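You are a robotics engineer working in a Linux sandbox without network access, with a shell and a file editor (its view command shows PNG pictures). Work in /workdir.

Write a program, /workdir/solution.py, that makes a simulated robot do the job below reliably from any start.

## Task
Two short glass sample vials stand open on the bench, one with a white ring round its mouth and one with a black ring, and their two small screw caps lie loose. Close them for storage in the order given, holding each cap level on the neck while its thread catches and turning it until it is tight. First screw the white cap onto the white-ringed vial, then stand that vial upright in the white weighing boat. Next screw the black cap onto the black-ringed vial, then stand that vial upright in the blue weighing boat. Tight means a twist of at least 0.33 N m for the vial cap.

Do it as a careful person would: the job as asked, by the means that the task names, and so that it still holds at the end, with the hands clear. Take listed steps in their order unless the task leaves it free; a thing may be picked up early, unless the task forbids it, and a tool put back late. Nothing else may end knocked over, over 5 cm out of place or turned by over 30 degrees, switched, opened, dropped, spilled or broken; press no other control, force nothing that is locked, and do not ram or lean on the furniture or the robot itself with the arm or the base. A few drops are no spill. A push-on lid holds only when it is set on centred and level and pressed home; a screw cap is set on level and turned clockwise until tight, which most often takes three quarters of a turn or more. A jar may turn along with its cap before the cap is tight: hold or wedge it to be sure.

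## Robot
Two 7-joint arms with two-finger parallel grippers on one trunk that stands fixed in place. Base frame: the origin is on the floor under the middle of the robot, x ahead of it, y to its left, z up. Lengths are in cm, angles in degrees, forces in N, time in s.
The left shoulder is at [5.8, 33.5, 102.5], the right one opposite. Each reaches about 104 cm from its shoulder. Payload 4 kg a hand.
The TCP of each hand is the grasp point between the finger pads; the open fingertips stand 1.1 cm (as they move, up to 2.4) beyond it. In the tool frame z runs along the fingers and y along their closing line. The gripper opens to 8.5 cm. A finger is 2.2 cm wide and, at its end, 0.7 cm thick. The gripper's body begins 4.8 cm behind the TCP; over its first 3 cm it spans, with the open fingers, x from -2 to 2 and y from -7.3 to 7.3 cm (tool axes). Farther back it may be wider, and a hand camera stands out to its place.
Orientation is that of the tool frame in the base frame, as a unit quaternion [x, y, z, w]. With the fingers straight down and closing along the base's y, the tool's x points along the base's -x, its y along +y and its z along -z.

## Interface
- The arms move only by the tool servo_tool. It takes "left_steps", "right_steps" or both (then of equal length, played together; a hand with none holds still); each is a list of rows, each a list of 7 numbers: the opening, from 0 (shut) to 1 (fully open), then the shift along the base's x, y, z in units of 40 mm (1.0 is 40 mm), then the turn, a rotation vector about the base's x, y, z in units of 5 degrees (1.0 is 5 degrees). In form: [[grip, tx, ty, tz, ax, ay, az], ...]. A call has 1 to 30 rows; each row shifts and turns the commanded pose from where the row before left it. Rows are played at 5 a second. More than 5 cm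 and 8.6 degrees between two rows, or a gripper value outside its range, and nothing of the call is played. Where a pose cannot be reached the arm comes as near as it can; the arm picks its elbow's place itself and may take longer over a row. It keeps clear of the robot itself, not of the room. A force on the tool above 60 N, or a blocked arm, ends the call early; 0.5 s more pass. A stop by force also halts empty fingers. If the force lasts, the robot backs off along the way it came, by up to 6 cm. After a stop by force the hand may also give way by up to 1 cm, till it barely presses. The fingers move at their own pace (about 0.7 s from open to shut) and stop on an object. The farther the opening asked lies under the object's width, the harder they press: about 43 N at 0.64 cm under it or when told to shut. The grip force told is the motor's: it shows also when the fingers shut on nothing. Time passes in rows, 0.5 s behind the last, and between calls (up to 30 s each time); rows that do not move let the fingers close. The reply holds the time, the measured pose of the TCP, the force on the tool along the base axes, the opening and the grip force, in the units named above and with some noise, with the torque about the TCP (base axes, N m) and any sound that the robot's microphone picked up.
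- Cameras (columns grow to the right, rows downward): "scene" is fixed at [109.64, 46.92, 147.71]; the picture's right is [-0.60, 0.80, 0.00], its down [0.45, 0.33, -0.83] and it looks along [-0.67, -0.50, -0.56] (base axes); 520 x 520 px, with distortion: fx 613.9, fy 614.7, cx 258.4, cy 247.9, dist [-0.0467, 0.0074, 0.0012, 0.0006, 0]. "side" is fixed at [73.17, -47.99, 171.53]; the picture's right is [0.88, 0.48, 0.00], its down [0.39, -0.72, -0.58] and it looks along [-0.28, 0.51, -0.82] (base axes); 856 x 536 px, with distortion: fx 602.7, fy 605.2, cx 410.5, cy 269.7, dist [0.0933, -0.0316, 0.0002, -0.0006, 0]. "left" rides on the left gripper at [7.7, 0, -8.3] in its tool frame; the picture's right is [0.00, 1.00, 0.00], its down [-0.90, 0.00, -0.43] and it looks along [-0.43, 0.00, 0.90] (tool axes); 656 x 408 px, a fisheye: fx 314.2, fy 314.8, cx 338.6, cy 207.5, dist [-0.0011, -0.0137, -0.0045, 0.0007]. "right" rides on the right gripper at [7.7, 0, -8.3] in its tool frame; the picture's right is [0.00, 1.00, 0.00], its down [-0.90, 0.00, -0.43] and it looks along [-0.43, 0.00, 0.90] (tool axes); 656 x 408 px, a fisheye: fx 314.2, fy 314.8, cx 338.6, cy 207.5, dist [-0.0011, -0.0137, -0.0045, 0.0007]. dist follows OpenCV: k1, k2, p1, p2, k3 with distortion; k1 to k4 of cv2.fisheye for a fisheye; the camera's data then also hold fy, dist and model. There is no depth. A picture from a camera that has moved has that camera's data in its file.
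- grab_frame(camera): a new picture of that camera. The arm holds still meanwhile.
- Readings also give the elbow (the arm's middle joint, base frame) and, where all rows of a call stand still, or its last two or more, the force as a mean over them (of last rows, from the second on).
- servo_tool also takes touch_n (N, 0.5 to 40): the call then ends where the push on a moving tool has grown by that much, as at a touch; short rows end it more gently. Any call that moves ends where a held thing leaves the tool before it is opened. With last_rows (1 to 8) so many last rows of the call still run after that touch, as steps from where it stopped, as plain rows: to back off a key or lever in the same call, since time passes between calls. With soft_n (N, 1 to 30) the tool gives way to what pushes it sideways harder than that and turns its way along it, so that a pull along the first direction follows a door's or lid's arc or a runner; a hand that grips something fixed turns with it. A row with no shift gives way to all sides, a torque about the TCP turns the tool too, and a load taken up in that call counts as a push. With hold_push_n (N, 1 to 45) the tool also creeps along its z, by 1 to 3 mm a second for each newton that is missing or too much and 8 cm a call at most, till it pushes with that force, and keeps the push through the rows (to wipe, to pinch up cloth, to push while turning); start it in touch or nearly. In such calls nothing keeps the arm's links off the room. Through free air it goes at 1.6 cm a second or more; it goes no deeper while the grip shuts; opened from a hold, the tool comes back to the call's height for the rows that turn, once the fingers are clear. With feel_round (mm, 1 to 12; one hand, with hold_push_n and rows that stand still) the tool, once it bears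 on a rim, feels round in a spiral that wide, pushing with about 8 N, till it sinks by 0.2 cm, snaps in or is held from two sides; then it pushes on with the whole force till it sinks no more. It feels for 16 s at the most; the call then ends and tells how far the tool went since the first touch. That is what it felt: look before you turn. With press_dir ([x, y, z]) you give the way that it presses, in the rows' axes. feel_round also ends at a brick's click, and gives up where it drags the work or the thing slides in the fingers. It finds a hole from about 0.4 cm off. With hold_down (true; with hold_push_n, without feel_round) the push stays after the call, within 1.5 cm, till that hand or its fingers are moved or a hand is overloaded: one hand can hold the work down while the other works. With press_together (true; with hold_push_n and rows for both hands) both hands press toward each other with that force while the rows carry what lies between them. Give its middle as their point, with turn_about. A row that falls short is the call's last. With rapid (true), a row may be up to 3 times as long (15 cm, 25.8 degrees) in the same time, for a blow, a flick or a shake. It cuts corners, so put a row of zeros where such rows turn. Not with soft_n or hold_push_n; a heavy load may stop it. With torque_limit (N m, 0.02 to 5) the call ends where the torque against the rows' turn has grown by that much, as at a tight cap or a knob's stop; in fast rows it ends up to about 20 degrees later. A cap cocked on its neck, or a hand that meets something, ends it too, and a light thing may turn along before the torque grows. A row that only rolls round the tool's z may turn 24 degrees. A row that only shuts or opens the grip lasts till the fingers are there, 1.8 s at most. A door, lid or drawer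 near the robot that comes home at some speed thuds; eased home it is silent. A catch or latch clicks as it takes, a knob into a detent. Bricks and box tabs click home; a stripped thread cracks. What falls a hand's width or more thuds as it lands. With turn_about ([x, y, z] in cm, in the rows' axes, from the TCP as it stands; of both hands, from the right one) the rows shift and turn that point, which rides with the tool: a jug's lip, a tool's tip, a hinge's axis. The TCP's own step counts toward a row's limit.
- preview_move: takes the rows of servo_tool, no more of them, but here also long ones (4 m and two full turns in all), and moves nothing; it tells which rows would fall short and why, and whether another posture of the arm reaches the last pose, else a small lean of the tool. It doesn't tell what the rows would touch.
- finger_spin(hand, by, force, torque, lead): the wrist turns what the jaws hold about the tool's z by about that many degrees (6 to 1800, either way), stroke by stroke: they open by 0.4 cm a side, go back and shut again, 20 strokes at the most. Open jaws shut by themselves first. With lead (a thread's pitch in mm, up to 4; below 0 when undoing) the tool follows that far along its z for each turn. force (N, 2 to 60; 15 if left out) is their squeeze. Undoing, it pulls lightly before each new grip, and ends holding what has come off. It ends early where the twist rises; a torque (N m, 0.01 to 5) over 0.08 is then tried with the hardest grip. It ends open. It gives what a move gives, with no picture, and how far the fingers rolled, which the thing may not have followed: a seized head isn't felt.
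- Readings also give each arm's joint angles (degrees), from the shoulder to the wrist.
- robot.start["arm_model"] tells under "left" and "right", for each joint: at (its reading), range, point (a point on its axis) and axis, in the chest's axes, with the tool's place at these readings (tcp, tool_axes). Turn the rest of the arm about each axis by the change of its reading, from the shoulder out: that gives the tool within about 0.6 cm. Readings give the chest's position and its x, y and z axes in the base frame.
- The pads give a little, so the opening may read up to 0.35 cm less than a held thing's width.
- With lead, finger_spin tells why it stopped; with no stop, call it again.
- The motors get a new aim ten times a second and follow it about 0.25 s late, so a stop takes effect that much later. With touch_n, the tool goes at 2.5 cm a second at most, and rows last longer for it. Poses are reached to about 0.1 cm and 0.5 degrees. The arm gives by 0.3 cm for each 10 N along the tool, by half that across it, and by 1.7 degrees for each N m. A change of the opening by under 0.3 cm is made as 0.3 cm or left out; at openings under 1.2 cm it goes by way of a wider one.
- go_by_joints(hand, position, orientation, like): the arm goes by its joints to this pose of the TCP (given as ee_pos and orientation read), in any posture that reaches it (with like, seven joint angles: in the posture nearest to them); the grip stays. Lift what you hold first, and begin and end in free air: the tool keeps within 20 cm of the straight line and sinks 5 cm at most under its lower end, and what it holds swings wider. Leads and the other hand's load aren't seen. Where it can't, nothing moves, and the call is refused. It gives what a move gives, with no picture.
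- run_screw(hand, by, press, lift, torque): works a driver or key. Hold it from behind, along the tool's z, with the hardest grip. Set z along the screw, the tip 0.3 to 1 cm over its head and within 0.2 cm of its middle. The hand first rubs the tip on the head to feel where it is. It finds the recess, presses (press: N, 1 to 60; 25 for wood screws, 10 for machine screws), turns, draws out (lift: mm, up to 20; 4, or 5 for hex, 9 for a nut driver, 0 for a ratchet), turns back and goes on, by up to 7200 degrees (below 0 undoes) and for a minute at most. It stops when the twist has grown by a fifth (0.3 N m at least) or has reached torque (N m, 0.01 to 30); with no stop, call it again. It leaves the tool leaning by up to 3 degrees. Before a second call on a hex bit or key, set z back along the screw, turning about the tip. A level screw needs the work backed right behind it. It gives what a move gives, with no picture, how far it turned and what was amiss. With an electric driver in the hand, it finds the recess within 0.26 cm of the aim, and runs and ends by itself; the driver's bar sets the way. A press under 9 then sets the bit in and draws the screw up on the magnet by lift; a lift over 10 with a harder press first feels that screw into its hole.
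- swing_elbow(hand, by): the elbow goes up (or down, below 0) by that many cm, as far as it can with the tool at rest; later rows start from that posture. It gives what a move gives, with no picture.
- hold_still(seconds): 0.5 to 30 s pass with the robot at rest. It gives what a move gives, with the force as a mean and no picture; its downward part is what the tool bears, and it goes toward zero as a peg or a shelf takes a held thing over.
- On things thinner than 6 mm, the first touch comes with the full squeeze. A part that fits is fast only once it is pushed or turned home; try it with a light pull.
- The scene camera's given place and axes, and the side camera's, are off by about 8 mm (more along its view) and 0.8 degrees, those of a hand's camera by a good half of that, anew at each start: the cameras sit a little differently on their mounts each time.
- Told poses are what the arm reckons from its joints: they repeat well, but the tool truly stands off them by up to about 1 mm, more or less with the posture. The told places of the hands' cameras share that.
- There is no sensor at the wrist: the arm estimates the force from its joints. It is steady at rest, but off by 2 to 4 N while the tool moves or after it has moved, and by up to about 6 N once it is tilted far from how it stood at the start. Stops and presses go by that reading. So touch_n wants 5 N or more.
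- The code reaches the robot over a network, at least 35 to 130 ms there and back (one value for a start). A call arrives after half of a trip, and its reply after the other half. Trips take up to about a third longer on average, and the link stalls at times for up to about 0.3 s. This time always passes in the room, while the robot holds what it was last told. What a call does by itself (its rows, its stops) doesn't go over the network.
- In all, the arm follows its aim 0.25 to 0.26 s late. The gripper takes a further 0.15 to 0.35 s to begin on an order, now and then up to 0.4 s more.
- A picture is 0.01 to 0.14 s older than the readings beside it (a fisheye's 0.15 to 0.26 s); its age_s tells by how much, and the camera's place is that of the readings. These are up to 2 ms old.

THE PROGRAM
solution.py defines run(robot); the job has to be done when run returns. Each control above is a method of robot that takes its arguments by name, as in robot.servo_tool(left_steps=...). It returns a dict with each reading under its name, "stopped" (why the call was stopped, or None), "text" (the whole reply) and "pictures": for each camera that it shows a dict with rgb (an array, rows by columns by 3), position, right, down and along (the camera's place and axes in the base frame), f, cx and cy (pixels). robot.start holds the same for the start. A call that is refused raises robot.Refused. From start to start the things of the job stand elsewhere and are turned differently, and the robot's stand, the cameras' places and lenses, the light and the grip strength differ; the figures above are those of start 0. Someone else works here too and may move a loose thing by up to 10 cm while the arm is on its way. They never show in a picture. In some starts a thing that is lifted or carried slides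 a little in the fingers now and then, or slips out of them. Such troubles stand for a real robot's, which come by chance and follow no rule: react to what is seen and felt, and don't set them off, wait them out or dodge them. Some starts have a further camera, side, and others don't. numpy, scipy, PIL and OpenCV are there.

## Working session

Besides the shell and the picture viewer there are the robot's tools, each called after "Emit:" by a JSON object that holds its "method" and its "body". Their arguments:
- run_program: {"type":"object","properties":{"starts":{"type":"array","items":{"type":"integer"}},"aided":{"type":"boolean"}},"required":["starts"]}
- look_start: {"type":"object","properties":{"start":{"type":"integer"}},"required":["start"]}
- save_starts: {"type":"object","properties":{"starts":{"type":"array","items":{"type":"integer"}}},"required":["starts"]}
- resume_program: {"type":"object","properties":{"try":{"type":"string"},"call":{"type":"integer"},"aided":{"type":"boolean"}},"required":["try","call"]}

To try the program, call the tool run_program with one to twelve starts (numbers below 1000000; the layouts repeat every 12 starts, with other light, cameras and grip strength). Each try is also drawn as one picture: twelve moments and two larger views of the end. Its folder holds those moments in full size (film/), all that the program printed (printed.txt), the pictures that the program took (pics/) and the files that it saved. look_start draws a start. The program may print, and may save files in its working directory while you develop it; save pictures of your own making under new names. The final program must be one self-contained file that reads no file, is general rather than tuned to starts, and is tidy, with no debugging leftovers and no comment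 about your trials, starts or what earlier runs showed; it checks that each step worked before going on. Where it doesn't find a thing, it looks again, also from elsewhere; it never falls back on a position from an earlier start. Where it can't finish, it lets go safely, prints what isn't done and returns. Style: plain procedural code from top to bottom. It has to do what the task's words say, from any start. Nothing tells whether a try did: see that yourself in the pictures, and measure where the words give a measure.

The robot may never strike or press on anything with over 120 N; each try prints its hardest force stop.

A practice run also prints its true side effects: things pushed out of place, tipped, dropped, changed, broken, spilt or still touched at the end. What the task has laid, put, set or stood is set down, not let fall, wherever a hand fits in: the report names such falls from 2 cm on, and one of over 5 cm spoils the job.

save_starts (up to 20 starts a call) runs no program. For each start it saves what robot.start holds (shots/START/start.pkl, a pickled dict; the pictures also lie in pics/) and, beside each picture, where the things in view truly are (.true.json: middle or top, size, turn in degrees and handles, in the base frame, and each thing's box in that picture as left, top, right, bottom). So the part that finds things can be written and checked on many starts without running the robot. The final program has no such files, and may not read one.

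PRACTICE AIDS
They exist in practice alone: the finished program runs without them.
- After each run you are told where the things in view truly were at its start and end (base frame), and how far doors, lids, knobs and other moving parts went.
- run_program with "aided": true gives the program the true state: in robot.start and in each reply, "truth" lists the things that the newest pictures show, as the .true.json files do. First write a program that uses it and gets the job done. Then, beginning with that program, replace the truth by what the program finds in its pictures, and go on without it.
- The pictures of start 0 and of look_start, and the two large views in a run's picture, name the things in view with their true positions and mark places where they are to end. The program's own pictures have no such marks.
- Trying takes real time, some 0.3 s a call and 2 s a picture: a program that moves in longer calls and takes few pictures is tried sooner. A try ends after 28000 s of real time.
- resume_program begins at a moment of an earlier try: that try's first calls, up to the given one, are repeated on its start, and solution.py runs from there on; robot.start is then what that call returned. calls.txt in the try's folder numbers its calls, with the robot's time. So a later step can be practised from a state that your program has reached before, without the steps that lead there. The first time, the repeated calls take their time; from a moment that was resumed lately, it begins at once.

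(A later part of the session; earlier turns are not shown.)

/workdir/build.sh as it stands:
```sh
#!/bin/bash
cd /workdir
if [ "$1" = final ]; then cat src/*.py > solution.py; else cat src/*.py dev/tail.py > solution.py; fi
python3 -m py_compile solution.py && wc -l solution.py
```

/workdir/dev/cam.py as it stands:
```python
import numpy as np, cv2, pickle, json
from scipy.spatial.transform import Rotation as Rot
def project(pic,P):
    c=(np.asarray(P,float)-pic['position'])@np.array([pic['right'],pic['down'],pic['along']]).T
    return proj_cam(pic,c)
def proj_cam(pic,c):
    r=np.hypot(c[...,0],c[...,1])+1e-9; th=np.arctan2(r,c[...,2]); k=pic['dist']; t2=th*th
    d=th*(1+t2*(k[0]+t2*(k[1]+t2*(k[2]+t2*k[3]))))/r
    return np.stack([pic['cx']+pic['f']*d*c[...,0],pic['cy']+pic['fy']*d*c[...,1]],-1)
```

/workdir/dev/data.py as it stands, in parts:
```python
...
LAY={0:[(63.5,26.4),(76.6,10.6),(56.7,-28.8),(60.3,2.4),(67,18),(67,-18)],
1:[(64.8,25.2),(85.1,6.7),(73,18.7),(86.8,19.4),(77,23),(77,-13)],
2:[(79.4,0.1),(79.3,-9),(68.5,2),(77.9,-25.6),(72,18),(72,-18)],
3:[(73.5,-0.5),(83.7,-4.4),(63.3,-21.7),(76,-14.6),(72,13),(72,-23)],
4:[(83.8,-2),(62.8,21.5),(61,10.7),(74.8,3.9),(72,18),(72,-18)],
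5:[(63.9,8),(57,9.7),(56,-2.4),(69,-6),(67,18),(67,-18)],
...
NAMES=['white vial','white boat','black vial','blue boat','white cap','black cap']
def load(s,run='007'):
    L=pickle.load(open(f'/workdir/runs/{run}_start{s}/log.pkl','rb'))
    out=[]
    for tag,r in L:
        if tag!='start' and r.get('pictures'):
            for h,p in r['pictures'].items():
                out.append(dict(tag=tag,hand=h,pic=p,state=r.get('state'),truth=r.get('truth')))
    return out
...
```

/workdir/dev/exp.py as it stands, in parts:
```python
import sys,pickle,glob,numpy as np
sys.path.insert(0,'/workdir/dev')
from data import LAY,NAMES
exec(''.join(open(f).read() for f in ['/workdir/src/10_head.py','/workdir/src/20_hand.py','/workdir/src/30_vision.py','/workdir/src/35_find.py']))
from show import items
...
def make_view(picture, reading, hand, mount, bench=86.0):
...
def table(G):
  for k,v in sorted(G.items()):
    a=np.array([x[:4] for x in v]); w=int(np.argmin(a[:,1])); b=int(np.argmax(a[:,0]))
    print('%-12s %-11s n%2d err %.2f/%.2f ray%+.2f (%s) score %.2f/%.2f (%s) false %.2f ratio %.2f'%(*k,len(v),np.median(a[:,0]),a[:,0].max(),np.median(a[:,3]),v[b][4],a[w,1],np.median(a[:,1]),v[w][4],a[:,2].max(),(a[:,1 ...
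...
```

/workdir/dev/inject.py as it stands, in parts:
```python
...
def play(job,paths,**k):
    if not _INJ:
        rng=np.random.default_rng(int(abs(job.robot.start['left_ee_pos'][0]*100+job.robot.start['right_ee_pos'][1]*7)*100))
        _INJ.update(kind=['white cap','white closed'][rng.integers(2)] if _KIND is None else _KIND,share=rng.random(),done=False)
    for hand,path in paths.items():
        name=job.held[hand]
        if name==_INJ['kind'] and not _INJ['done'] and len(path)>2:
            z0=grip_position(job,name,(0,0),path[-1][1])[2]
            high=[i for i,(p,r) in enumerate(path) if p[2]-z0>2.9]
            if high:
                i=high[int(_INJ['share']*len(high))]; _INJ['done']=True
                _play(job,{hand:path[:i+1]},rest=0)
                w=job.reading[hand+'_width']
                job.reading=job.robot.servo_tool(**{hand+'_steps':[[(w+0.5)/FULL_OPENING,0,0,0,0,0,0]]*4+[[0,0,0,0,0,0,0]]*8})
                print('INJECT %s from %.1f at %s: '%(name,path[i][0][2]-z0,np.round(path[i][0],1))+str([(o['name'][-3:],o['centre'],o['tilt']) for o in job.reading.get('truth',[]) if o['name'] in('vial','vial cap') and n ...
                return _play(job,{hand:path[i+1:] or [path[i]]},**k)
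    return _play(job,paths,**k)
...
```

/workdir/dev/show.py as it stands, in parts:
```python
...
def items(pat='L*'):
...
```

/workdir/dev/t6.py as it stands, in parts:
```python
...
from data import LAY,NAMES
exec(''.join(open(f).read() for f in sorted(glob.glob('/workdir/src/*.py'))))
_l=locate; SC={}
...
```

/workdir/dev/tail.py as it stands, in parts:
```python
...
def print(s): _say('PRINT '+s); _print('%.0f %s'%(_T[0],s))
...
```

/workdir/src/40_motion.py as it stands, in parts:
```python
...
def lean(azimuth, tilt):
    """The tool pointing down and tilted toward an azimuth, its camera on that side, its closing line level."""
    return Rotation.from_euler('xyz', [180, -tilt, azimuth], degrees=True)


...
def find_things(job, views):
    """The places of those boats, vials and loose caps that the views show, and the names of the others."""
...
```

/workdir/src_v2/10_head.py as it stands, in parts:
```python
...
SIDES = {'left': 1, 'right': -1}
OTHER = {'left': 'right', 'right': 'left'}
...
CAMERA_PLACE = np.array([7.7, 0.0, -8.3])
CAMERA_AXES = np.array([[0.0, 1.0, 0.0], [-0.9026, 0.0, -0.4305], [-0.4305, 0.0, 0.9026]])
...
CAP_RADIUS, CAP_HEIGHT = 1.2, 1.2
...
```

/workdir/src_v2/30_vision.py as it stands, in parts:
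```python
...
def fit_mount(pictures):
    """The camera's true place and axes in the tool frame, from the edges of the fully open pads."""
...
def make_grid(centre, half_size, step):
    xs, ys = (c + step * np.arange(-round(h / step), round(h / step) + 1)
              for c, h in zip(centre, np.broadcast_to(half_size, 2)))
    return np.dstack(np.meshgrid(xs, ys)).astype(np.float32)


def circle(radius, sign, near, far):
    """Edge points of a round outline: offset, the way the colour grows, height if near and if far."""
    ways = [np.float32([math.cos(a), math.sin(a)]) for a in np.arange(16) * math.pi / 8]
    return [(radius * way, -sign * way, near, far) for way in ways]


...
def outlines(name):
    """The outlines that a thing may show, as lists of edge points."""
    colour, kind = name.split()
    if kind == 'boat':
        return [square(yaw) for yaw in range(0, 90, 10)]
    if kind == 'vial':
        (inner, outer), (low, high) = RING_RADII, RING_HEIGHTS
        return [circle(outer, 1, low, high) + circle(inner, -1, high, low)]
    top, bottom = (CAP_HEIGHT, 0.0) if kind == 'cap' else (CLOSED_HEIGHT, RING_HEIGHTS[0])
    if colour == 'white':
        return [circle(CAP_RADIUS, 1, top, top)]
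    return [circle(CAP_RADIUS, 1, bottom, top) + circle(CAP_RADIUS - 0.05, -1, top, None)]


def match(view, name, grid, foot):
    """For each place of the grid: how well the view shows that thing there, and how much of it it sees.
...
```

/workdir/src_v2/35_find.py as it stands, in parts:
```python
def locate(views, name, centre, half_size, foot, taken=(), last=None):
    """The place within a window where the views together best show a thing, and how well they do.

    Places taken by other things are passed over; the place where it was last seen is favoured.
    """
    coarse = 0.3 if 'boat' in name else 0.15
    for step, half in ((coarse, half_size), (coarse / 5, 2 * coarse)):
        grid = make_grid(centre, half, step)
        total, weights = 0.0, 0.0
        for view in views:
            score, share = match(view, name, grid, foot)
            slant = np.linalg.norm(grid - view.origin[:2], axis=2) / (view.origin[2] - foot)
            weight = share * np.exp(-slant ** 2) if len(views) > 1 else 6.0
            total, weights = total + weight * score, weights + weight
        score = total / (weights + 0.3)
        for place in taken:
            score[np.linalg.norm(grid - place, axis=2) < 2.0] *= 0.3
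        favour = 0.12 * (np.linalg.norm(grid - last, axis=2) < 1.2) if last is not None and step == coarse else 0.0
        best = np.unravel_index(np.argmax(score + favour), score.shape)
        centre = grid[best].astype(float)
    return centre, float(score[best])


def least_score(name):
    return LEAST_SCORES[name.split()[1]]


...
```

```bash
cd /workdir && python tr.py 19 86 338 356 | cut -c1-330; echo; python tr.py 19 94 84 150 | cut -c1-380
```

```text
 338.5 #194 servo r [73.28,-5.07,95.11] R(23,20) w2.67 F[-2.4,-0.1,0.8] T-0.14 oT0.02
 343.2 #195 servo r [73.31,-5.16,95.01] R(22,20) w0.0 F[-1.8,0.0,1.2] T-0.07 oT0.02
 343.2 PRINT INJECT white closed from 4.2 at [73.2 -5.1 95. ]: [('ial', [73.8, -4.7, 89.0], 0), ('ial', [68.5, 2.0, 89.0], 0), ('cap', [73.8, -4.7, 91.7], 0)]
 344.7 #196 servo r [73.74,-10.78,95.02] R(18,20) w0.0 F[-2.7,2.3,-0.2] T-0.16 oT0.03
 344.7 PRINT Setback: the white closed slipped out of the fingers.
 344.7 > clear_hands()
 346.5 #197 servo r [73.73,-10.78,95.02] R(18,20) w3.48 F[-2.6,2.3,-0.2] T-0.16 oT0.03
 348.0 #198 servo r [71.47,-11.55,102.95] R(18,20) w3.48 F[-1.0,0.2,0.9] T-0.08 oT0.04
 351.8 #199 go_by r [49.99,-41.96,109.96] R(0,20) w3.48 F[-1.2,2.5,-0.7] T-0.06 oT0.02
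 351.8 > survey()
 353.6 #200 go_by l [62.06,43.99,104.89] R(-0,30) w8.53 F[-1.2,-1.0,0.9] T-0.01 oT-0.09

 85.6 #41 servo{'touch_n': 6} l [55.63,27.87,94.41] R(81,0) w2.4 F[-0.8,0.9,0.5] T0.21 oT-0.26 !! stopped in row 10 (left hand): touch
 102.8 #42 servo{'hold_push_n': 8, 'feel_round': 4} l [55.6,27.84,94.39] R(82,0) w2.4 F[-1.5,0.5,8.1] T0.25 oT-0.29 !! the left tool went since the first touch: [-0.04, -0.02, -0.01]
 104.2 #43 servo l [55.61,27.92,95.43] R(81,0) w2.4 F[-0.4,-0.9,0.1] T0.16 oT-0.26
 105.4 #44 servo l [55.64,27.83,98.46] R(81,0) w2.4 F[-0.4,-0.5,-0.9] T0.08 oT-0.16
 105.4 #45 pic left boat[70.6,7.6,87.0] boat[73.5,-1.8,87.0] vial[55.7,28.0,89.0] vial[65.9,-23.8,89.0]
 105.4 locate(white vial,[55.65, 27.9],0.800) = ([55.68, 27.84],0.535)
 106.7 #46 servo l [55.65,27.78,95.18] R(81,0) w2.4 F[-1.9,-0.6,-1.5] T0.28 oT-0.19
 109.1 #47 servo{'touch_n': 6} l [55.65,27.82,94.4] R(81,0) w2.4 F[-0.2,0.0,1.3] T0.39 oT-0.03 !! stopped in row 9 (left hand): touch
 126.3 #48 servo{'hold_push_n': 8, 'feel_round': 4} l [55.68,27.8,94.39] R(81,0) w2.4 F[-2.9,2.3,6.5] T0.03 oT-0.14 !! the left tool went since the first touch: [0.03, -0.02, 0.0]
 127.7 #49 servo l [55.68,27.68,95.44] R(81,0) w2.4 F[-0.2,1.3,-1.7] T0.03 oT0.08
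 127.7 PRINT Setback: the white cap does not sit on the neck.
 127.7 > clear_hands()
 129.3 #50 servo r [55.09,27.39,88.57] R(51,70) w3.72 F[2.0,1.3,0.2] T0.09 oT0.04
 131.7 #51 servo r [50.99,22.26,102.9] R(51,70) w3.72 F[2.6,2.9,-3.5] T0.03 oT0.13
 137.1 #52 go_by r [50.03,-42.02,109.89] R(0,20) w3.72 F[-0.4,0.6,-2.0] T0.11 oT0.2
 137.1 > set_down(left,[66.2, 18.0],R(81,0))
 141.2 #53 servo l [66.19,18.0,89.38] R(81,0) w2.4 F[-0.4,0.5,1.1] T0.33 oT0.15
 142.2 #54 servo{'touch_n': 6} l [66.16,18.01,89.37] R(81,0) w2.4 F[-0.4,0.5,1.2] T0.33 oT0.16
 144.2 #55 servo{'touch_n': 6} l [66.17,18.0,88.98] R(81,0) w2.4 F[-1.5,-0.6,0.6] T0.26 oT0.18 !! stopped in row 7 (left hand): touch
 145.8 #56 servo l [66.17,18.0,88.98] R(81,0) w3.52 F[-1.3,-0.5,0.0] T0.26 oT0.16
 147.8 #57 servo l [66.2,18.1,102.85] R(81,0) w3.52 F[0.2,-0.9,0.2] T0.27 oT0.17
```

```bash
cd /workdir && ./build.sh final >/dev/null && python dev/mkset.py 12 19 >/dev/null 2>&1; cat dev/show.py | head -30; cat dev/exp.py | sed -n '/def table/,/^$/p'; ls set | wc -l; timeout 500 python dev/v1.py "black cap,black closed" 0
```

```text
import sys,pickle,glob,numpy as np
exec(''.join(open(f).read() for f in ['/workdir/src/10_head.py','/workdir/src/20_hand.py','/workdir/src/30_vision.py']))
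TN={'vial':'vial','closed':'vial','cap':'vial cap','boat':'weighing boat'}
def items(pat='L*'):
  for f in sorted(glob.glob(f'/workdir/set/{pat}.pkl')):
    D=pickle.load(open(f,'rb'))
    for e in D['looks']:
        n=e['name']; kind=n.split()[1]; h=e['hand']; rd=e['reading']
        c=[o for o in e['truth'] if o['name']==TN[kind] and o['tilt']<8 and o['centre'][2]<89.6]
        if not c: continue
        o=min(c,key=lambda o:np.linalg.norm(o['centre'][:2]-e['expected'])); c=np.array(o['centre'][:2])
        if np.linalg.norm(c-e['expected'])>2: continue
        Rt=Rotation.from_quat(rd[h+'_orientation']); tilt=np.degrees(np.arccos(min(1,-Rt.apply(UP)[2])))
        dist=np.linalg.norm(np.array(rd[h+'_ee_pos'])-o['centre'])
        ctx='held' if rd[h+'_width']<3 else 'side' if tilt>60 else 'top'
        ctx+='+holder' if rd[OTHER[h]+'_width']<3 and ctx=='held' else ''
        if ctx in('side','top'): ctx+=' far' if dist>8.3 else ' mid' if dist>4 else ' near'
        e.update(c=c,ctx=ctx,mount=D['mount'][h],foot=86.0+(o['centre'][2]-89.0 if kind=='closed' else 0))
        yield e
if __name__=='__main__':
  ims=[]; N=int(sys.argv[1]); want=sys.argv[2:]; cnt={}
  for e in items():
    k=e['name']+':'+e['ctx']
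    if k not in want or cnt.get(k,0)>=N: continue
    cnt[k]=cnt.get(k,0)+1
    v=make_view(e['pic'],e['reading'],e['hand'],e['mount'])
    P=lambda p:to_pixels(e['pic'],(np.array(p)-v.origin)@v.axes.T)
    u=P([*e['c'],e['foot']+3.8]).astype(int); r=52
    im=cv2.copyMakeBorder(e['pic']['rgb'][...,::-1],r,r,r,r,0)[u[1]:u[1]+2*r,u[0]:u[0]+2*r]
    im=(255*(im/255.)**0.7).astype(np.uint8); im=cv2.resize(im,None,fx=3,fy=3,interpolation=cv2.INTER_CUBIC)
def table(G):
  for k,v in sorted(G.items()):
    a=np.array([x[:4] for x in v]); w=int(np.argmin(a[:,1])); b=int(np.argmax(a[:,0]))
    print('%-12s %-11s n%2d err %.2f/%.2f ray%+.2f (%s) score %.2f/%.2f (%s) false %.2f ratio %.2f'%(*k,len(v),np.median(a[:,0]),a[:,0].max(),np.median(a[:,3]),v[b][4],a[w,1],np.median(a[:,1]),v[w][4],a[:,2].max(),(a[:,1]/(a[:,2]+1e-6)).min()))
def brief(G):
    out=[]
    for n in sorted({k[0] for k in G}):
        a=np.array([x[:4] for k,v in G.items() if k[0]==n for x in v])
        out.append('%s e%.2f/%d r%.2f g%.2f'%(n[0]+n[1]+n.split()[1][:2],np.mean(np.minimum(a[:,0],.5)),(a[:,0]>.5).sum(),(a[:,1]/(a[:,2]+1e-6)).min(),np.sort(a[:,1])[0]/(a[:,2].max()+1e-6)))
    return ' | '.join(out)
def label(D,s):
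    known=dict(zip(NAMES,map(np.array,LAY[s%12]))); out=[]
    for sv in D['surveys']:
        T={}
        for e in sv['shots']:
            for o in e['truth']:
                if o['name'] in('vial','vial cap','weighing boat') and abs(o['centre'][1])<55 and o['centre'][2]<94: T[o['name'],round(o['centre'][0]),round(o['centre'][1])]=o
        lab={}; ok=True
        for kind,names in(('vial',['white vial','black vial']),('vial cap',['white cap','black cap']),('weighing boat',['white boat','blue boat'])):
            c=[o for k,o in T.items() if k[0]==kind]
            if len(c)!=2: ok=False; break
            cost=lambda c:min(np.linalg.norm(o['centre'][:2]-known[n]) for o,n in zip(c,names))
            if cost(c[::-1])<cost(c): c=c[::-1]
            for o,n in zip(c,names): known[n]=np.array(o['centre'][:2]); lab[n]=o
        if not ok or any(o['tilt']>8 for o in lab.values()): continue
        res={}
        for n in('white boat','blue boat'): res[n]=(known[n],86.)
        for col in('white','black'):
            if lab[col+' cap']['centre'][2]>90: res[col+' closed']=(known[col+' vial'],lab[col+' vial']['centre'][2]-3)
            else: res[col+' vial']=(known[col+' vial'],lab[col+' vial']['centre'][2]-3)
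        for col in('white','black'):
            if lab[col+' cap']['centre'][2]<90: res[col+' cap']=(known[col+' cap'],86.)
        out.append((sv,res))
    return out
def evs(sel='',pick=lambda i,n:True,pat='S*'):
    G={}
    for f in sorted(glob.glob(f'/workdir/set/{pat}.pkl')):
        D=pickle.load(open(f,'rb')); s=int(f.split('_')[1][:-4]); lab=label(D,s); edge=LAY[s%12][4][0]-13.7; done=set()
        for i,(sv,res) in enumerate(lab):
            todo=[n for n in res if sel in n and (n,*np.round(res[n][0])) not in done]
            if not todo: continue
            V=[make_view(e['pic'],e['reading'],e['hand'],D['mount'][e['hand']]) for e in sv['shots'][:6]]
            for n in todo:
                c,foot=res[n]; done.add((n,*np.round(c)))
                for v in V: chan(v,n.split()[0])
                p,sc=locate(V,n,c+[.2,-.1],1.5,86.)
                before=[res[q][0] for q in list(res)[:list(res).index(n)] if 'boat' not in q]
                p2,s2=locate(V,n,(edge+17,0),(17,46),86.,before+[c])
                near=min(res,key=lambda q:np.linalg.norm(res[q][0]-p2)); 
                G.setdefault((n,'boat' if foot>86.2 else ''),[]).append((np.linalg.norm(p-c),sc,s2,0,sv['shots'][0]['id'],near if np.linalg.norm(res[near][0]-p2)<5 else str(np.round(p2))))
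    return G
def stable(G):
    for k,v in sorted(G.items()):
        a=np.array([x[:4] for x in v]); w=int(np.argmin(a[:,1])); b=int(np.argmax(a[:,0])); f=np.argsort(-a[:,2])[:2]
        print('%-12s %-4s n%2d err %.2f/%.2f (%s) score %.2f/%.2f (%s) ratio %.2f false'%(*k,len(v),np.median(a[:,0]),a[:,0].max(),v[b][4],a[w,1],np.median(a[:,1]),v[w][4],(a[:,1]/(a[:,2]+1e-6)).min()),' '.join('%.2f %s %s'%(v[i][2],v[i][4],v[i][5]) for i in f))
148
0
black cap    top far     n125 err 0.14/0.35 ray+0.11 (10:31:250) score 0.34/0.62 (17:61:221) false 0.32 ratio 1.90
black cap    top mid     n49 err 0.12/0.29 ray+0.10 (10:31:252) score 0.32/0.56 (10:25:226) false 0.28 ratio 1.81
black cap    top near    n87 err 0.07/0.23 ray+0.02 (10:25:231) score 0.33/0.43 (17:61:226) false 0.27 ratio 1.55
black closed top far     n69 err 0.15/0.30 ray+0.12 (12:56:267) score 0.32/0.47 (11:37:371) false 0.35 ratio 1.37
black closed top mid     n27 err 0.09/0.26 ray+0.04 (10:25:375) score 0.22/0.39 (11:41:314) false 0.31 ratio 0.98
```

```bash
cd /workdir && cat > dev/v2.py <<'E'
import sys,pickle,glob,time,json; sys.path.insert(0,'/workdir/dev')
from show import items
from exp import table
src=''.join(open(f).read() for f in sorted(glob.glob('/workdir/src/*.py')))
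OLD="    return [circle(CAP_RADIUS, 1, bottom, top) + circle(CAP_RADIUS - 0.05, -1, top, None)]"
def ring(o,i): return [(OLD,OLD[:-1]+f", circle(CAP_RADIUS + {o}, 1, bottom, top) + circle(CAP_RADIUS - {i}, -1, top, top)]")]
VAR={'0':[], 'r1':ring(0.08,0.15),'r2':ring(0.05,0.1),
 'fine':[("0.3 if 'boat' in name else 0.15","0.3 if 'boat' in name else 0.15 if len(views) > 1 else 0.1")]}
VAR['fr']=VAR['fine']+ring(0.05,0.1)
names=sys.argv[1].split(',')
E_=[e for e in items('L*') if e['name'] in names]
exec(src)
def pic(f):
    j=json.load(open(f[:-4]+'.json')); j={k:np.array(v) if isinstance(v,list) else v for k,v in j.items()}; j['rgb']=cv2.imread(f)[...,::-1].copy(); return j
for s,f,hand,name,w,sv,c in((73,'415_left','left','black closed',4.8,['009','012','016'],None),(73,'413_left','left','black closed',4.8,['009','012','016'],None),(76,'256_right','right','black cap',3.8,['010','013','017'],(72,-18))):
    d=f'/workdir/runs/018_start{s}/pics/'; p=pic(d+f+'.png'); mount=fit_mount([pic(d+q+'_'+hand+'.png') for q in sv])
    tool=np.array([p['right'],p['down'],p['along']]).T@CAMERA_AXES; o=OTHER[hand]
    rd={hand+'_ee_pos':p['position']-tool@CAMERA_PLACE,hand+'_orientation':Rotation.from_matrix(tool).as_quat(),hand+'_width':w,o+'_ee_pos':[50,42*SIDES[o],110],o+'_orientation':lean(0,20).as_quat(),o+'_width':8.5}
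    if c is None:
        t=rd[hand+'_ee_pos']; a=tool[:,2]; c=(t+a*(t[2]-90.6)/-a[2])[:2]
        c=locate([make_view(SimpleNamespace(bench=86.,mount={hand:mount}),p,rd,hand)],name,c,1.5,86.)[0]; print(c)
    if name in names: E_.append(dict(name=name,c=np.array(c,float),hand=hand,mount=mount,pic=p,reading=rd,truth=[],ctx='hard'+f[:3],id=f))
for k in sys.argv[2:]:
    s=src
    for a,b in VAR[k]: assert a in s; s=s.replace(a,b)
    exec(s); G={}
    for e in E_:
        job=SimpleNamespace(bench=86.,mount={e['hand']:e['mount']}); n=e['name']; c=e['c']
        v=make_view(job,e['pic'],e['reading'],e['hand'])
        p,s1=locate([v],n,c+[.31,-.2],1.5,86.)
        others=[np.array(q['centre'][:2]) for q in e['truth'] if q['name']!='weighing boat' and 'boat' not in n]+[c]
        s2=locate([v],n,c,11,86.,others)[1]
        ray=c-v.origin[:2]; ray/=np.linalg.norm(ray)
        G.setdefault((n,e['ctx']),[]).append((np.linalg.norm(p-c),s1,s2,(p-c)@ray,e['id']))
    print(k); table(G)
E
timeout 560 python dev/v2.py "black cap,black closed" 0 r1 r2 fine fr
```

```text
[68.32077026 15.84572506]
[68.18574524 15.89545536]
0
black cap    hard256     n 1 err 1.00/1.00 ray-0.99 (256_right) score 0.12/0.12 (256_right) false 0.08 ratio 1.50
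black cap    top far     n125 err 0.14/0.35 ray+0.11 (10:31:250) score 0.34/0.62 (17:61:221) false 0.32 ratio 1.90
black cap    top mid     n49 err 0.12/0.29 ray+0.10 (10:31:252) score 0.32/0.56 (10:25:226) false 0.28 ratio 1.81
black cap    top near    n87 err 0.07/0.23 ray+0.02 (10:25:231) score 0.33/0.43 (17:61:226) false 0.27 ratio 1.55
black closed hard413     n 1 err 0.03/0.03 ray-0.02 (413_left) score 0.41/0.41 (413_left) false 0.31 ratio 1.35
black closed hard415     n 1 err 0.02/0.02 ray+0.01 (415_left) score 0.27/0.27 (415_left) false 0.32 ratio 0.85
black closed top far     n69 err 0.15/0.30 ray+0.12 (12:56:267) score 0.32/0.47 (11:37:371) false 0.35 ratio 1.37
black closed top mid     n27 err 0.09/0.26 ray+0.04 (10:25:375) score 0.22/0.39 (11:41:314) false 0.31 ratio 0.98
r1
black cap    hard256     n 1 err 1.00/1.00 ray-0.99 (256_right) score 0.12/0.12 (256_right) false 0.08 ratio 1.50
black cap    top far     n125 err 0.14/0.35 ray+0.11 (10:31:250) score 0.35/0.62 (17:61:221) false 0.32 ratio 1.90
black cap    top mid     n49 err 0.12/0.29 ray+0.10 (10:31:252) score 0.32/0.56 (10:25:226) false 0.28 ratio 1.81
black cap    top near    n87 err 0.07/0.23 ray+0.02 (10:25:231) score 0.33/0.43 (17:61:226) false 0.27 ratio 1.55
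black closed hard413     n 1 err 0.03/0.03 ray-0.02 (413_left) score 0.41/0.41 (413_left) false 0.31 ratio 1.35
black closed hard415     n 1 err 0.02/0.02 ray+0.01 (415_left) score 0.27/0.27 (415_left) false 0.32 ratio 0.85
black closed top far     n69 err 0.14/0.30 ray+0.12 (12:56:267) score 0.32/0.47 (11:37:371) false 0.35 ratio 1.37
black closed top mid     n27 err 0.09/0.17 ray+0.03 (10:35:374) score 0.28/0.41 (11:41:314) false 0.31 ratio 1.16
r2
black cap    hard256     n 1 err 1.00/1.00 ray-0.99 (256_right) score 0.12/0.12 (256_right) false 0.08 ratio 1.50
black cap    top far     n125 err 0.14/0.35 ray+0.11 (10:31:250) score 0.34/0.62 (17:61:221) false 0.32 ratio 1.90
black cap    top mid     n49 err 0.12/0.29 ray+0.10 (10:31:252) score 0.32/0.56 (10:25:226) false 0.28 ratio 1.81
black cap    top near    n87 err 0.07/0.23 ray+0.01 (10:25:231) score 0.33/0.43 (17:61:226) false 0.27 ratio 1.55
black closed hard413     n 1 err 0.03/0.03 ray-0.02 (413_left) score 0.41/0.41 (413_left) false 0.31 ratio 1.35
black closed hard415     n 1 err 0.02/0.02 ray+0.01 (415_left) score 0.27/0.27 (415_left) false 0.32 ratio 0.85
black closed top far     n69 err 0.13/0.30 ray+0.10 (12:56:267) score 0.32/0.48 (11:37:371) false 0.35 ratio 1.37
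black closed top mid     n27 err 0.09/0.17 ray+0.03 (10:35:374) score 0.28/0.42 (11:41:314) false 0.31 ratio 1.16
fine
black cap    hard256     n 1 err 0.21/0.21 ray+0.13 (256_right) score 0.48/0.48 (256_right) false 0.10 ratio 4.96
black cap    top far     n125 err 0.13/0.34 ray+0.10 (10:31:218) score 0.35/0.63 (17:61:221) false 0.33 ratio 1.89
black cap    top mid     n49 err 0.11/0.29 ray+0.10 (10:31:252) score 0.32/0.57 (10:25:226) false 0.28 ratio 1.69
black cap    top near    n87 err 0.06/0.21 ray+0.02 (10:31:257) score 0.34/0.44 (9:13:219) false 0.28 ratio 1.53
black closed hard413     n 1 err 0.02/0.02 ray+0.01 (413_left) score 0.45/0.45 (413_left) false 0.31 ratio 1.46
black closed hard415     n 1 err 0.05/0.05 ray-0.05 (415_left) score 0.36/0.36 (415_left) false 0.33 ratio 1.09
black closed top far     n69 err 0.15/0.31 ray+0.11 (10:31:365) score 0.33/0.48 (17:65:295) false 0.41 ratio 1.36
black closed top mid     n27 err 0.10/1.62 ray+0.03 (10:29:316) score 0.19/0.41 (10:29:316) false 0.31 ratio 0.62
fr
black cap    hard256     n 1 err 0.21/0.21 ray+0.13 (256_right) score 0.48/0.48 (256_right) false 0.10 ratio 4.96
black cap    top far     n125 err 0.13/0.34 ray+0.10 (10:31:218) score 0.35/0.63 (17:61:221) false 0.33 ratio 1.89
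black cap    top mid     n49 err 0.11/0.29 ray+0.09 (10:31:252) score 0.32/0.57 (10:25:226) false 0.28 ratio 1.69
black cap    top near    n87 err 0.06/0.21 ray+0.00 (10:31:257) score 0.34/0.44 (9:13:219) false 0.28 ratio 1.53
black closed hard413     n 1 err 0.02/0.02 ray+0.01 (413_left) score 0.45/0.45 (413_left) false 0.31 ratio 1.46
black closed hard415     n 1 err 0.05/0.05 ray-0.05 (415_left) score 0.36/0.36 (415_left) false 0.33 ratio 1.09
black closed top far     n69 err 0.12/0.31 ray+0.06 (10:31:365) score 0.33/0.49 (11:37:371) false 0.41 ratio 1.36
black closed top mid     n27 err 0.09/1.62 ray+0.02 (10:29:316) score 0.19/0.44 (10:29:316) false 0.31 ratio 0.62
```

```bash
cd /workdir && python - <<'E'
s=open('dev/v2.py').read()
s=s[:s.index("for k in sys.argv[2:]:")]
s+='''
W=[("(coarse / 5, 2 * coarse)","(coarse / 5, 1.0 if last is not None and np.min(half_size) > 1 else 2 * coarse)")]
VAR['wide']=W; VAR['wf']=W+VAR['fine']; VAR['wfr']=W+VAR['fr']; VAR['wr']=W+VAR['r2']
for k in sys.argv[2:]:
    s=src
    for a,b in VAR[k]: assert a in s; s=s.replace(a,b)
    exec(s); G={}; t=time.time(); rng=np.random.default_rng(0)
    for e in E_:
        if 'holder' in e['ctx']: continue
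        job=SimpleNamespace(bench=86.,mount={e['hand']:e['mount']}); n=e['name']; c=e['c']
        v=make_view(job,e['pic'],e['reading'],e['hand'])
        others=[np.array(q['centre'][:2]) for q in e['truth'] if q['name']!='weighing boat' and 'boat' not in n and np.linalg.norm(q['centre'][:2]-c)>1]
        for rep in range(6 if 'hard' in e['ctx'] else 1):
            x=c+rng.normal(0,.2,2)
            p,s1=locate([v],n,x,11.,86.,others,x)
            G.setdefault(n,[]).append((np.linalg.norm(p-c),s1,e['id']))
    print(k,'%.0fs'%(time.time()-t))
    for n,v in sorted(G.items()):
        print('  %-12s n%d err %.2f low %.2f bad:'%(n,len(v),np.median([x[0] for x in v]),min(x[1] for x in v)),' '.join('%s(%.1f,%.2f)'%(x[2],x[0],x[1]) for x in v if x[0]>0.45 or x[1]<least_score(n)))
'''
open('dev/v3.py','w').write(s)
E
(timeout 570 python dev/v3.py "black cap,black closed" 0 wide wf > o1.txt &  timeout 570 python dev/v3.py "black cap,black closed" wr wfr fine > o2.txt; wait); cat o1.txt o2.txt
```

```text
[68.32077026 15.84572506]
[68.18574524 15.89545536]
0 13s
  black cap    n267 err 0.11 low 0.12 bad: 256_right(0.6,0.14) 256_right(0.6,0.14) 256_right(1.0,0.12) 256_right(0.8,0.14) 256_right(0.8,0.14) 256_right(1.0,0.12)
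  black closed n108 err 0.13 low 0.22 bad: 17:61:370(14.7,0.24) 415_left(12.1,0.32) 415_left(12.1,0.32) 415_left(12.1,0.32) 415_left(12.1,0.33) 415_left(12.1,0.32) 415_left(12.1,0.33)
wide 15s
  black cap    n267 err 0.11 low 0.14 bad: 256_right(0.6,0.14) 256_right(0.6,0.14)
  black closed n108 err 0.13 low 0.23 bad: 11:41:314(1.1,0.23) 17:61:370(14.7,0.24) 415_left(12.1,0.33) 415_left(12.1,0.32) 415_left(12.1,0.32) 415_left(12.1,0.32) 415_left(12.1,0.33) 415_left(12.1,0.32)
wf 28s
  black cap    n267 err 0.11 low 0.32 bad: 
  black closed n108 err 0.13 low 0.26 bad: 11:41:314(3.7,0.27) 415_left(12.1,0.33) 415_left(12.1,0.33) 415_left(12.1,0.33) 415_left(12.1,0.33) 415_left(12.1,0.33) 415_left(12.1,0.33)
[68.32077026 15.84572506]
[68.18574524 15.89545536]
wr 23s
  black cap    n267 err 0.11 low 0.14 bad: 256_right(0.6,0.14) 256_right(0.6,0.14)
  black closed n108 err 0.12 low 0.24 bad: 17:61:370(14.7,0.24) 415_left(12.1,0.33) 415_left(12.1,0.32) 415_left(12.1,0.32) 415_left(12.1,0.32) 415_left(12.1,0.33) 415_left(12.1,0.32)
wfr 41s
  black cap    n267 err 0.11 low 0.32 bad: 
  black closed n108 err 0.12 low 0.27 bad: 11:41:314(3.7,0.27) 415_left(12.1,0.33) 415_left(12.1,0.33) 415_left(12.1,0.33) 415_left(12.1,0.33) 415_left(12.1,0.33) 415_left(12.1,0.33)
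fine 24s
  black cap    n267 err 0.11 low 0.32 bad: 
  black closed n108 err 0.13 low 0.26 bad: 11:41:314(3.7,0.27) 415_left(12.1,0.33) 415_left(12.1,0.33) 415_left(12.1,0.33) 415_left(12.1,0.33) 415_left(12.1,0.33) 415_left(12.1,0.33)
```

```bash
cd /workdir && cp -r src src_v3 && python - <<'E'
p='src/35_find.py'
s=open(p).read()
a=s.index('def locate('); b=s.index('def least_score')
new='''def best_place(views, name, grid, foot, taken):
    """The place of a grid where the views together best show a thing, and how well; taken places are passed over."""
    total, weights = 0.0, 0.0
    for view in views:
        score, share = match(view, name, grid, foot)
        slant = np.linalg.norm(grid - view.origin[:2], axis=2) / (view.origin[2] - foot)
        weight = share * np.exp(-slant ** 2) if len(views) > 1 else 6.0
        total, weights = total + weight * score, weights + weight
    score = total / (weights + 0.3)
    for place in taken:
        score[np.linalg.norm(grid - place, axis=2) < 2.0] *= 0.3
    best = np.unravel_index(np.argmax(score), score.shape)
    return grid[best].astype(float), float(score[best])


def locate(views, name, centre, half_size, foot, taken=(), last=None):
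    """Search a window for a thing, coarsely and then finely. The place where it was last seen is favoured."""
    step = 0.3 if 'boat' in name else 0.15
    place, score = best_place(views, name, make_grid(centre, half_size, step), foot, taken)
    if last is not None:
        near, again = best_place(views, name, make_grid(last, 0.8, step / 3), foot, taken)
        if again > max(score - 0.12, least_score(name)):
            place = near
    return best_place(views, name, make_grid(place, 2 * step, step / 5), foot, taken)


'''
open(p,'w').write(s[:a]+new+s[b:])
E
ALL="black cap,black closed,white cap,white closed,white vial,black vial,white boat,blue boat"
(timeout 570 python dev/v3.py "$ALL" 0 > o1.txt & sed "s#/workdir/src/\*#/workdir/src_v3/*#" dev/v3.py > dev/v3old.py; timeout 570 python dev/v3old.py "$ALL" 0 > o2.txt; wait); cat o1.txt o2.txt | cut -c1-400
```

```text
[68.32077026 15.84572506]
[68.18574524 15.89545536]
0 57s
  black cap    n267 err 0.11 low 0.32 bad: 
  black closed n108 err 0.12 low 0.22 bad: 
  black vial   n187 err 0.10 low 0.30 bad: 
  blue boat    n81 err 0.10 low 0.38 bad: 
  white boat   n114 err 0.10 low 0.28 bad: 
  white cap    n370 err 0.06 low 0.35 bad: 
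  white closed n157 err 0.09 low 0.20 bad: 11:47:162(2.3,0.27) 11:47:182(0.7,0.27)
  white vial   n306 err 0.11 low 0.18 bad: 9:21:81(0.5,0.18)
[68.32077026 15.84572506]
[68.18574524 15.89545536]
0 51s
  black cap    n267 err 0.11 low 0.11 bad: 256_right(1.4,0.11) 256_right(0.6,0.14) 256_right(0.9,0.12) 256_right(0.9,0.12) 256_right(1.3,0.13) 256_right(1.0,0.12)
  black closed n108 err 0.13 low 0.22 bad: 10:25:373(14.1,0.22) 415_left(12.1,0.32) 415_left(12.1,0.33) 415_left(12.1,0.32) 415_left(12.1,0.33) 415_left(12.1,0.32) 415_left(12.1,0.33) 413_left(12.4,0.31) 413_left(12.4,0.31)
  black vial   n187 err 0.09 low 0.30 bad: 
  blue boat    n81 err 0.11 low 0.38 bad: 
  white boat   n114 err 0.10 low 0.23 bad: 10:27:193(7.2,0.29) 10:33:207(4.5,0.23) 10:33:250(4.2,0.30) 9:21:225(6.3,0.24)
  white cap    n370 err 0.06 low 0.36 bad: 
  white closed n157 err 0.09 low 0.20 bad: 11:47:162(2.3,0.27) 11:47:182(0.7,0.27) 17:60:322(0.6,0.35)
  white vial   n306 err 0.11 low 0.18 bad: 9:21:81(0.5,0.18)
```

```bash
cd /workdir && (timeout 575 python dev/t6.py 12 17 > o1.txt 2>&1 & timeout 575 python dev/t6.py 10 11 > o2.txt 2>&1; wait); cat o1.txt o2.txt | cut -c1-220
```

```text
62 0 missing ['black vial'] 6
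black cap     n126 err 0.16 0.52(65/3) 0.57(65/0) score 0.46 0.36(57/3) 0.36(57/0) 0.39(57/4) 0.40(57/6)
black closed  n23 err 0.12 0.31(57/7) 0.41(65/4) score 0.39 0.26(62/7) 0.32(57/7) 0.33(55/6) 0.33(70/3)
black stored  n24 err 0.12 0.24(53/5) 0.28(57/8) score 0.34 0.22(65/5) 0.23(53/5) 0.24(49/7) 0.29(58/4)
black vial    n125 err 0.11 0.37(65/3) 0.39(65/1) score 0.38 0.20(62/1) 0.22(62/3) 0.24(54/0) 0.25(62/4)
blue boat     n173 err 0.16 0.44(69/1) 0.45(65/0) score 0.54 0.42(59/6) 0.45(71/6) 0.45(61/7) 0.46(65/5)
white boat    n173 err 0.15 0.36(69/2) 0.38(69/4) score 0.47 0.36(62/5) 0.36(58/3) 0.36(69/8) 0.37(62/4)
white cap     n54 err 0.13 0.31(62/2) 0.36(62/0) score 0.61 0.48(62/0) 0.49(62/1) 0.50(60/0) 0.53(62/2)
white closed  n26 err 0.12 0.45(55/3) 0.46(55/5) score 0.53 0.34(55/5) 0.35(55/3) 0.35(55/4) 0.43(55/3)
white stored  n93 err 0.11 0.26(49/6) 0.29(49/7) score 0.41 0.29(60/3) 0.29(69/8) 0.30(60/5) 0.30(60/4)
white vial    n54 err 0.10 0.28(52/0) 0.30(62/1) score 0.45 0.26(52/0) 0.27(62/1) 0.27(62/2) 0.27(62/0)
```

```bash
cd /workdir && (timeout 575 python dev/t6.py 10 > o1.txt 2>&1 & timeout 575 python dev/t6.py 11 > o2.txt 2>&1; wait); cat o1.txt o2.txt | cut -c1-220
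```

```text
33 6 missing ['white closed'] 6
33 9 missing ['black vial', 'black cap'] 12
33 10 missing ['white closed', 'black vial', 'black cap'] 6
black cap     n68 err 0.25 0.57(31/0) 0.59(31/4) score 0.45 0.32(33/2) 0.33(33/5) 0.34(33/3) 0.35(33/0)
black closed  n10 err 0.17 0.33(25/6) 0.36(34/3) score 0.37 0.30(26/7) 0.30(31/6) 0.33(28/6) 0.35(30/7)
black stored  n10 err 0.16 0.31(35/8) 0.40(31/7) score 0.33 0.14(25/7) 0.28(35/8) 0.29(26/8) 0.31(28/7)
black vial    n68 err 0.23 0.37(34/0) 0.41(33/7) score 0.32 0.19(33/3) 0.20(33/2) 0.20(33/5) 0.21(33/0)
blue boat     n90 err 0.20 0.61(25/4) 0.64(25/0) score 0.54 0.42(35/8) 0.43(25/7) 0.46(25/5) 0.46(26/8)
white boat    n90 err 0.21 27.54(33/3) 27.61(33/7) score 0.45 0.26(33/4) 0.27(33/10) 0.27(33/6) 0.29(33/5)
white cap     n28 err 0.19 0.36(33/0) 0.37(25/0) score 0.58 0.50(33/0) 0.51(25/0) 0.52(31/0) 0.53(31/2)
white closed  n21 err 0.27 47.37(27/4) 47.37(27/5) score 0.46 0.19(33/4) 0.19(27/6) 0.19(33/5) 0.20(33/3)
white stored  n39 err 0.13 0.41(25/6) 0.41(31/4) score 0.38 0.24(25/4) 0.26(25/3) 0.27(25/6) 0.27(25/5)
white vial    n28 err 0.14 0.37(33/1) 0.38(33/0) score 0.42 0.19(33/0) 0.26(33/1) 0.30(28/0) 0.30(34/0)
black cap     n72 err 0.16 0.56(46/3) 0.58(46/0) score 0.48 0.34(42/4) 0.35(42/1) 0.36(42/0) 0.37(42/5)
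black closed  n10 err 0.14 0.19(38/7) 0.29(42/6) score 0.39 0.33(45/7) 0.36(43/6) 0.37(38/7) 0.38(37/6)
black stored  n10 err 0.17 0.25(39/10) 0.26(36/5) score 0.35 0.23(37/7) 0.29(44/4) 0.32(42/7) 0.33(41/5)
black vial    n72 err 0.15 0.47(46/3) 0.49(46/0) score 0.40 0.27(42/1) 0.27(42/4) 0.27(42/5) 0.28(42/0)
blue boat     n92 err 0.24 0.47(42/3) 0.48(42/7) score 0.54 0.44(37/7) 0.45(47/7) 0.46(37/1) 0.46(37/5)
white boat    n92 err 0.14 0.35(44/0) 0.35(36/1) score 0.46 0.35(36/4) 0.35(36/2) 0.35(45/6) 0.35(36/3)
white cap     n27 err 0.18 0.37(36/0) 0.45(44/0) score 0.60 0.48(40/2) 0.50(42/1) 0.51(42/0) 0.51(42/2)
white closed  n13 err 0.11 0.25(42/3) 0.30(44/1) score 0.54 0.45(42/3) 0.49(43/3) 0.50(46/1) 0.51(44/1)
white stored  n52 err 0.15 0.30(45/4) 0.33(39/6) score 0.38 0.26(46/3) 0.27(42/4) 0.27(46/5) 0.27(45/8)
white vial    n27 err 0.12 0.37(42/0) 0.37(36/0) score 0.46 0.23(46/0) 0.30(40/0) 0.32(42/0) 0.35(42/2)
```

```bash
cd /workdir && cat > dev/t7.py <<'E'
import sys,pickle,glob,time; sys.path.insert(0,'/workdir/dev')
from data import LAY,NAMES
exec(''.join(open(f).read() for f in sorted(glob.glob(f'/workdir/{sys.argv[1]}/*.py'))))
_l=locate
def locate(views,name,*a,**k):
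    r=_l(views,name,*a,**k)
    if 'closed' in name or 'stored' in name: print('   ',name,np.round(r[0],1),'%.2f'%r[1],end='')
    return r
for f in sys.argv[2:]:
    D=pickle.load(open(f'/workdir/set/S{f}.pkl','rb')); s=int(f.split('_')[1]); lay=LAY[s%12]
    job=SimpleNamespace(bench=86.,edge=lay[4][0]-13.7,places={},closed=set(),mount=D['mount'])
    for k,sv in enumerate(D['surveys']):
        T=[o for e in sv['shots'] for o in e['truth'] if o['centre'][0]<88 and abs(o['centre'][1])<44]
        n=len({tuple(np.round(o['centre'][:2])) for o in T if o['name']=='vial cap' and o['centre'][2]>91})
        job.closed|=set(['white','black'][:n])
        if not n and k: continue
        V=[make_view(job,e['pic'],e['reading'],e['hand']) for e in sv['shots'][:6]]; print(f,k,end=''); F,m=find_things(job,V); job.places.update(F)
        print(m,{tuple(o['centre']) for o in T if o['name']=='vial cap' and o['centre'][2]>91})
E
(python dev/t7.py src 10_27 10_25 > o1.txt & python dev/t7.py src_v3 10_27 10_25 > o2.txt; wait); cat o1.txt; echo; cat o2.txt
```

```text
10_27 0[] set()
10_27 3    white closed [64.9  5.9] 0.52    white stored [82.4 -3.6] 0.08[] {(65.0, 5.9, 91.7)}
10_25 0[] set()
10_25 2    white closed [64.5 25.5] 0.52    white stored [83.2  5.5] 0.08[] {(64.7, 25.3, 91.7)}
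10_25 3    white closed [84.9  6.8] 0.37    white stored [84.7  6.7] 0.26[] {(85.2, 6.6, 92.1)}
10_25 4    white closed [84.9  6.8] 0.37    white stored [84.6  6.7] 0.24[] {(85.2, 6.6, 92.1)}
10_25 5    white closed [84.9  6.7] 0.36    white stored [84.7  6.7] 0.27[] {(85.2, 6.6, 92.1)}
10_25 6    white closed [84.8  6.8] 0.36    white stored [84.6  6.6] 0.27    black closed [69.7 22. ] 0.36    black stored [87.6 20. ] 0.04[] {(85.2, 6.6, 92.1), (70.0, 21.8, 91.7)}
10_25 7    white closed [84.9  6.7] 0.38    white stored [84.6  6.7] 0.28    black closed [87.  19.6] 0.22    black stored [86.9 19.5] 0.14[] {(85.2, 6.6, 92.1), (87.1, 19.5, 92.1)}

10_27 0[] set()
10_27 3    white closed [64.9  5.9] 0.52    white stored [82.4 -3.6] 0.08[] {(65.0, 5.9, 91.7)}
10_25 0[] set()
10_25 2    white closed [64.5 25.5] 0.52    white stored [83.2  5.5] 0.08[] {(64.7, 25.3, 91.7)}
10_25 3    white closed [84.9  6.8] 0.37    white stored [84.7  6.7] 0.26[] {(85.2, 6.6, 92.1)}
10_25 4    white closed [84.9  6.8] 0.37    white stored [84.6  6.7] 0.24[] {(85.2, 6.6, 92.1)}
10_25 5    white closed [84.9  6.7] 0.36    white stored [84.7  6.7] 0.27[] {(85.2, 6.6, 92.1)}
10_25 6    white closed [84.8  6.8] 0.36    white stored [84.6  6.6] 0.27    black closed [69.7 22. ] 0.36    black stored [87.  20.2] -0.00[] {(85.2, 6.6, 92.1), (70.0, 21.8, 91.7)}
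10_25 7    white closed [84.9  6.7] 0.38    white stored [84.6  6.7] 0.28    black closed [87.  19.6] 0.22    black stored [86.9 19.5] 0.14[] {(85.2, 6.6, 92.1), (87.1, 19.5, 92.1)}
```

```bash
cd /workdir && cat runs/010_start27/printed.txt; echo; cat runs/010_start33/printed.txt; grep -n "survey()" runs/010_start27/trace.txt | head -12; grep -A22 "survey()" runs/010_start27/trace.txt | grep -E "pic|locate\(white cl" | sed -n '26,42p' | cut -c1-260
```

```text
324 Setback: the white boat has been moved.
379 Setback: the white closed cannot be found.
426 Setback: the white closed cannot be found.
457 Setback: the white closed has been moved.
460 Not done: the white-ringed vial does not stand in the white boat.
460 Not done: the black-ringed vial is not closed and does not stand in the blue boat.

298 Setback: the white boat has been moved.
347 Setback: the white boat has been moved.
422 Setback: the white boat is not where it was seen.
897 Both vials are closed tight and stand in their boats.
6:  14.9 > survey()
106:  70.5 > survey()
161: 121.8 > survey()
300: 285.5 > survey()
352: 336.5 > survey()
397: 379.4 > survey()
442: 426.5 > survey()
 344.4    #204 pic left vial[83.0,-3.1,88.4]/76 boat[82.6,-4.0,87.0] vial[63.3,-21.7,89.0] boat[76.0,-14.6,87.0] cap[72.0,-23.0,86.6] cap[85.6,-2.6,89.0]/76 cap[90.0,65.8,92.0] vial[90.0,65.8,89.3] cap[90.0,68.9,92.0] vial[90.0,68.9,89.3]
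 344.4    #205 pic right vial[83.0,-3.1,88.4]/76 boat[82.6,-4.0,87.0] vial[63.3,-21.7,89.0] boat[76.0,-14.6,87.0] cap[72.0,-23.0,86.6] cap[85.6,-2.6,89.0]/76 cap[90.0,65.8,92.0] vial[90.0,65.8,89.3] cap[90.0,68.9,92.0] vial[90.0,68.9,89.3]
 346.8    #207 pic left vial[83.0,-3.1,88.4]/76 boat[82.6,-4.0,87.0] vial[63.3,-21.7,89.0] boat[76.0,-14.6,87.0] cap[72.0,-23.0,86.6] cap[85.6,-2.6,89.0]/76
 346.8    #208 pic right vial[83.0,-3.1,88.4]/76 boat[82.6,-4.0,87.0] vial[63.3,-21.7,89.0] boat[76.0,-14.6,87.0] cap[72.0,-23.0,86.6] cap[85.6,-2.6,89.0]/76
 349.0    #210 pic left vial[83.0,-3.1,88.4]/76 boat[82.6,-4.0,87.0] vial[63.3,-21.7,89.0] boat[76.0,-14.6,87.0] cap[72.0,-23.0,86.6] cap[85.6,-2.6,89.0]/76
 349.0    #211 pic right vial[83.0,-3.1,88.4]/76 boat[82.6,-4.0,87.0] vial[63.3,-21.7,89.0] boat[76.0,-14.6,87.0] cap[72.0,-23.0,86.6] cap[85.6,-2.6,89.0]/76
 356.4   locate(white closed,(74.800,0),(17,46)) = ([58.18, 14.4],0.144) [0.4s]
 392.7    #230 pic left vial[83.0,-3.1,88.4]/76 boat[82.6,-4.0,87.0] vial[63.3,-21.7,89.0] boat[76.0,-14.6,87.0] cap[72.0,-23.0,86.6] cap[85.6,-2.6,89.0]/76 cap[90.0,65.8,92.0] vial[90.0,65.8,89.3] cap[90.0,68.9,92.0] vial[90.0,68.9,89.3]
 392.7    #231 pic right vial[83.0,-3.1,88.4]/76 boat[82.6,-4.0,87.0] vial[63.3,-21.7,89.0] boat[76.0,-14.6,87.0] cap[72.0,-23.0,86.6] cap[85.6,-2.6,89.0]/76 cap[90.0,65.8,92.0] vial[90.0,65.8,89.3] cap[90.0,68.9,92.0] vial[90.0,68.9,89.3]
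 394.9    #233 pic left vial[83.0,-3.1,88.4]/76 boat[82.6,-4.0,87.0] vial[63.3,-21.7,89.0] boat[76.0,-14.6,87.0] cap[72.0,-23.0,86.6] cap[85.6,-2.6,89.0]/76
 394.9    #234 pic right vial[83.0,-3.1,88.4]/76 boat[82.6,-4.0,87.0] vial[63.3,-21.7,89.0] boat[76.0,-14.6,87.0] cap[72.0,-23.0,86.6] cap[85.6,-2.6,89.0]/76
 397.0    #236 pic left vial[83.0,-3.1,88.4]/76 boat[82.6,-4.0,87.0] vial[63.3,-21.7,89.0] boat[76.0,-14.6,87.0] cap[72.0,-23.0,86.6] cap[85.6,-2.6,89.0]/76
 397.0    #237 pic right vial[83.0,-3.1,88.4]/76 boat[82.6,-4.0,87.0] vial[63.3,-21.7,89.0] boat[76.0,-14.6,87.0] cap[72.0,-23.0,86.6] cap[85.6,-2.6,89.0]/76
 404.4   locate(white closed,(74.800,0),(17,46)) = ([58.24, -27.33],0.148) [0.4s]
 438.9    #256 pic left vial[83.0,-3.1,88.4]/76 boat[82.6,-4.0,87.0] vial[63.3,-21.7,89.0] boat[76.0,-14.6,87.0] cap[72.0,-23.0,86.6] cap[85.6,-2.6,89.0]/76 cap[90.0,65.8,92.0] vial[90.0,65.8,89.3] cap[90.0,68.9,92.0] vial[90.0,68.9,89.3]
 438.9    #257 pic right vial[83.0,-3.1,88.4]/76 boat[82.6,-4.0,87.0] vial[63.3,-21.7,89.0] boat[76.0,-14.6,87.0] cap[72.0,-23.0,86.6] cap[85.6,-2.6,89.0]/76 cap[90.0,65.8,92.0] vial[90.0,65.8,89.3] cap[90.0,68.9,92.0] vial[90.0,68.9,89.3]
 441.0    #259 pic left vial[83.0,-3.1,88.4]/76 boat[82.6,-4.0,87.0] vial[63.3,-21.7,89.0] boat[76.0,-14.6,87.0] cap[72.0,-23.0,86.6] cap[85.6,-2.6,89.0]/76
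```

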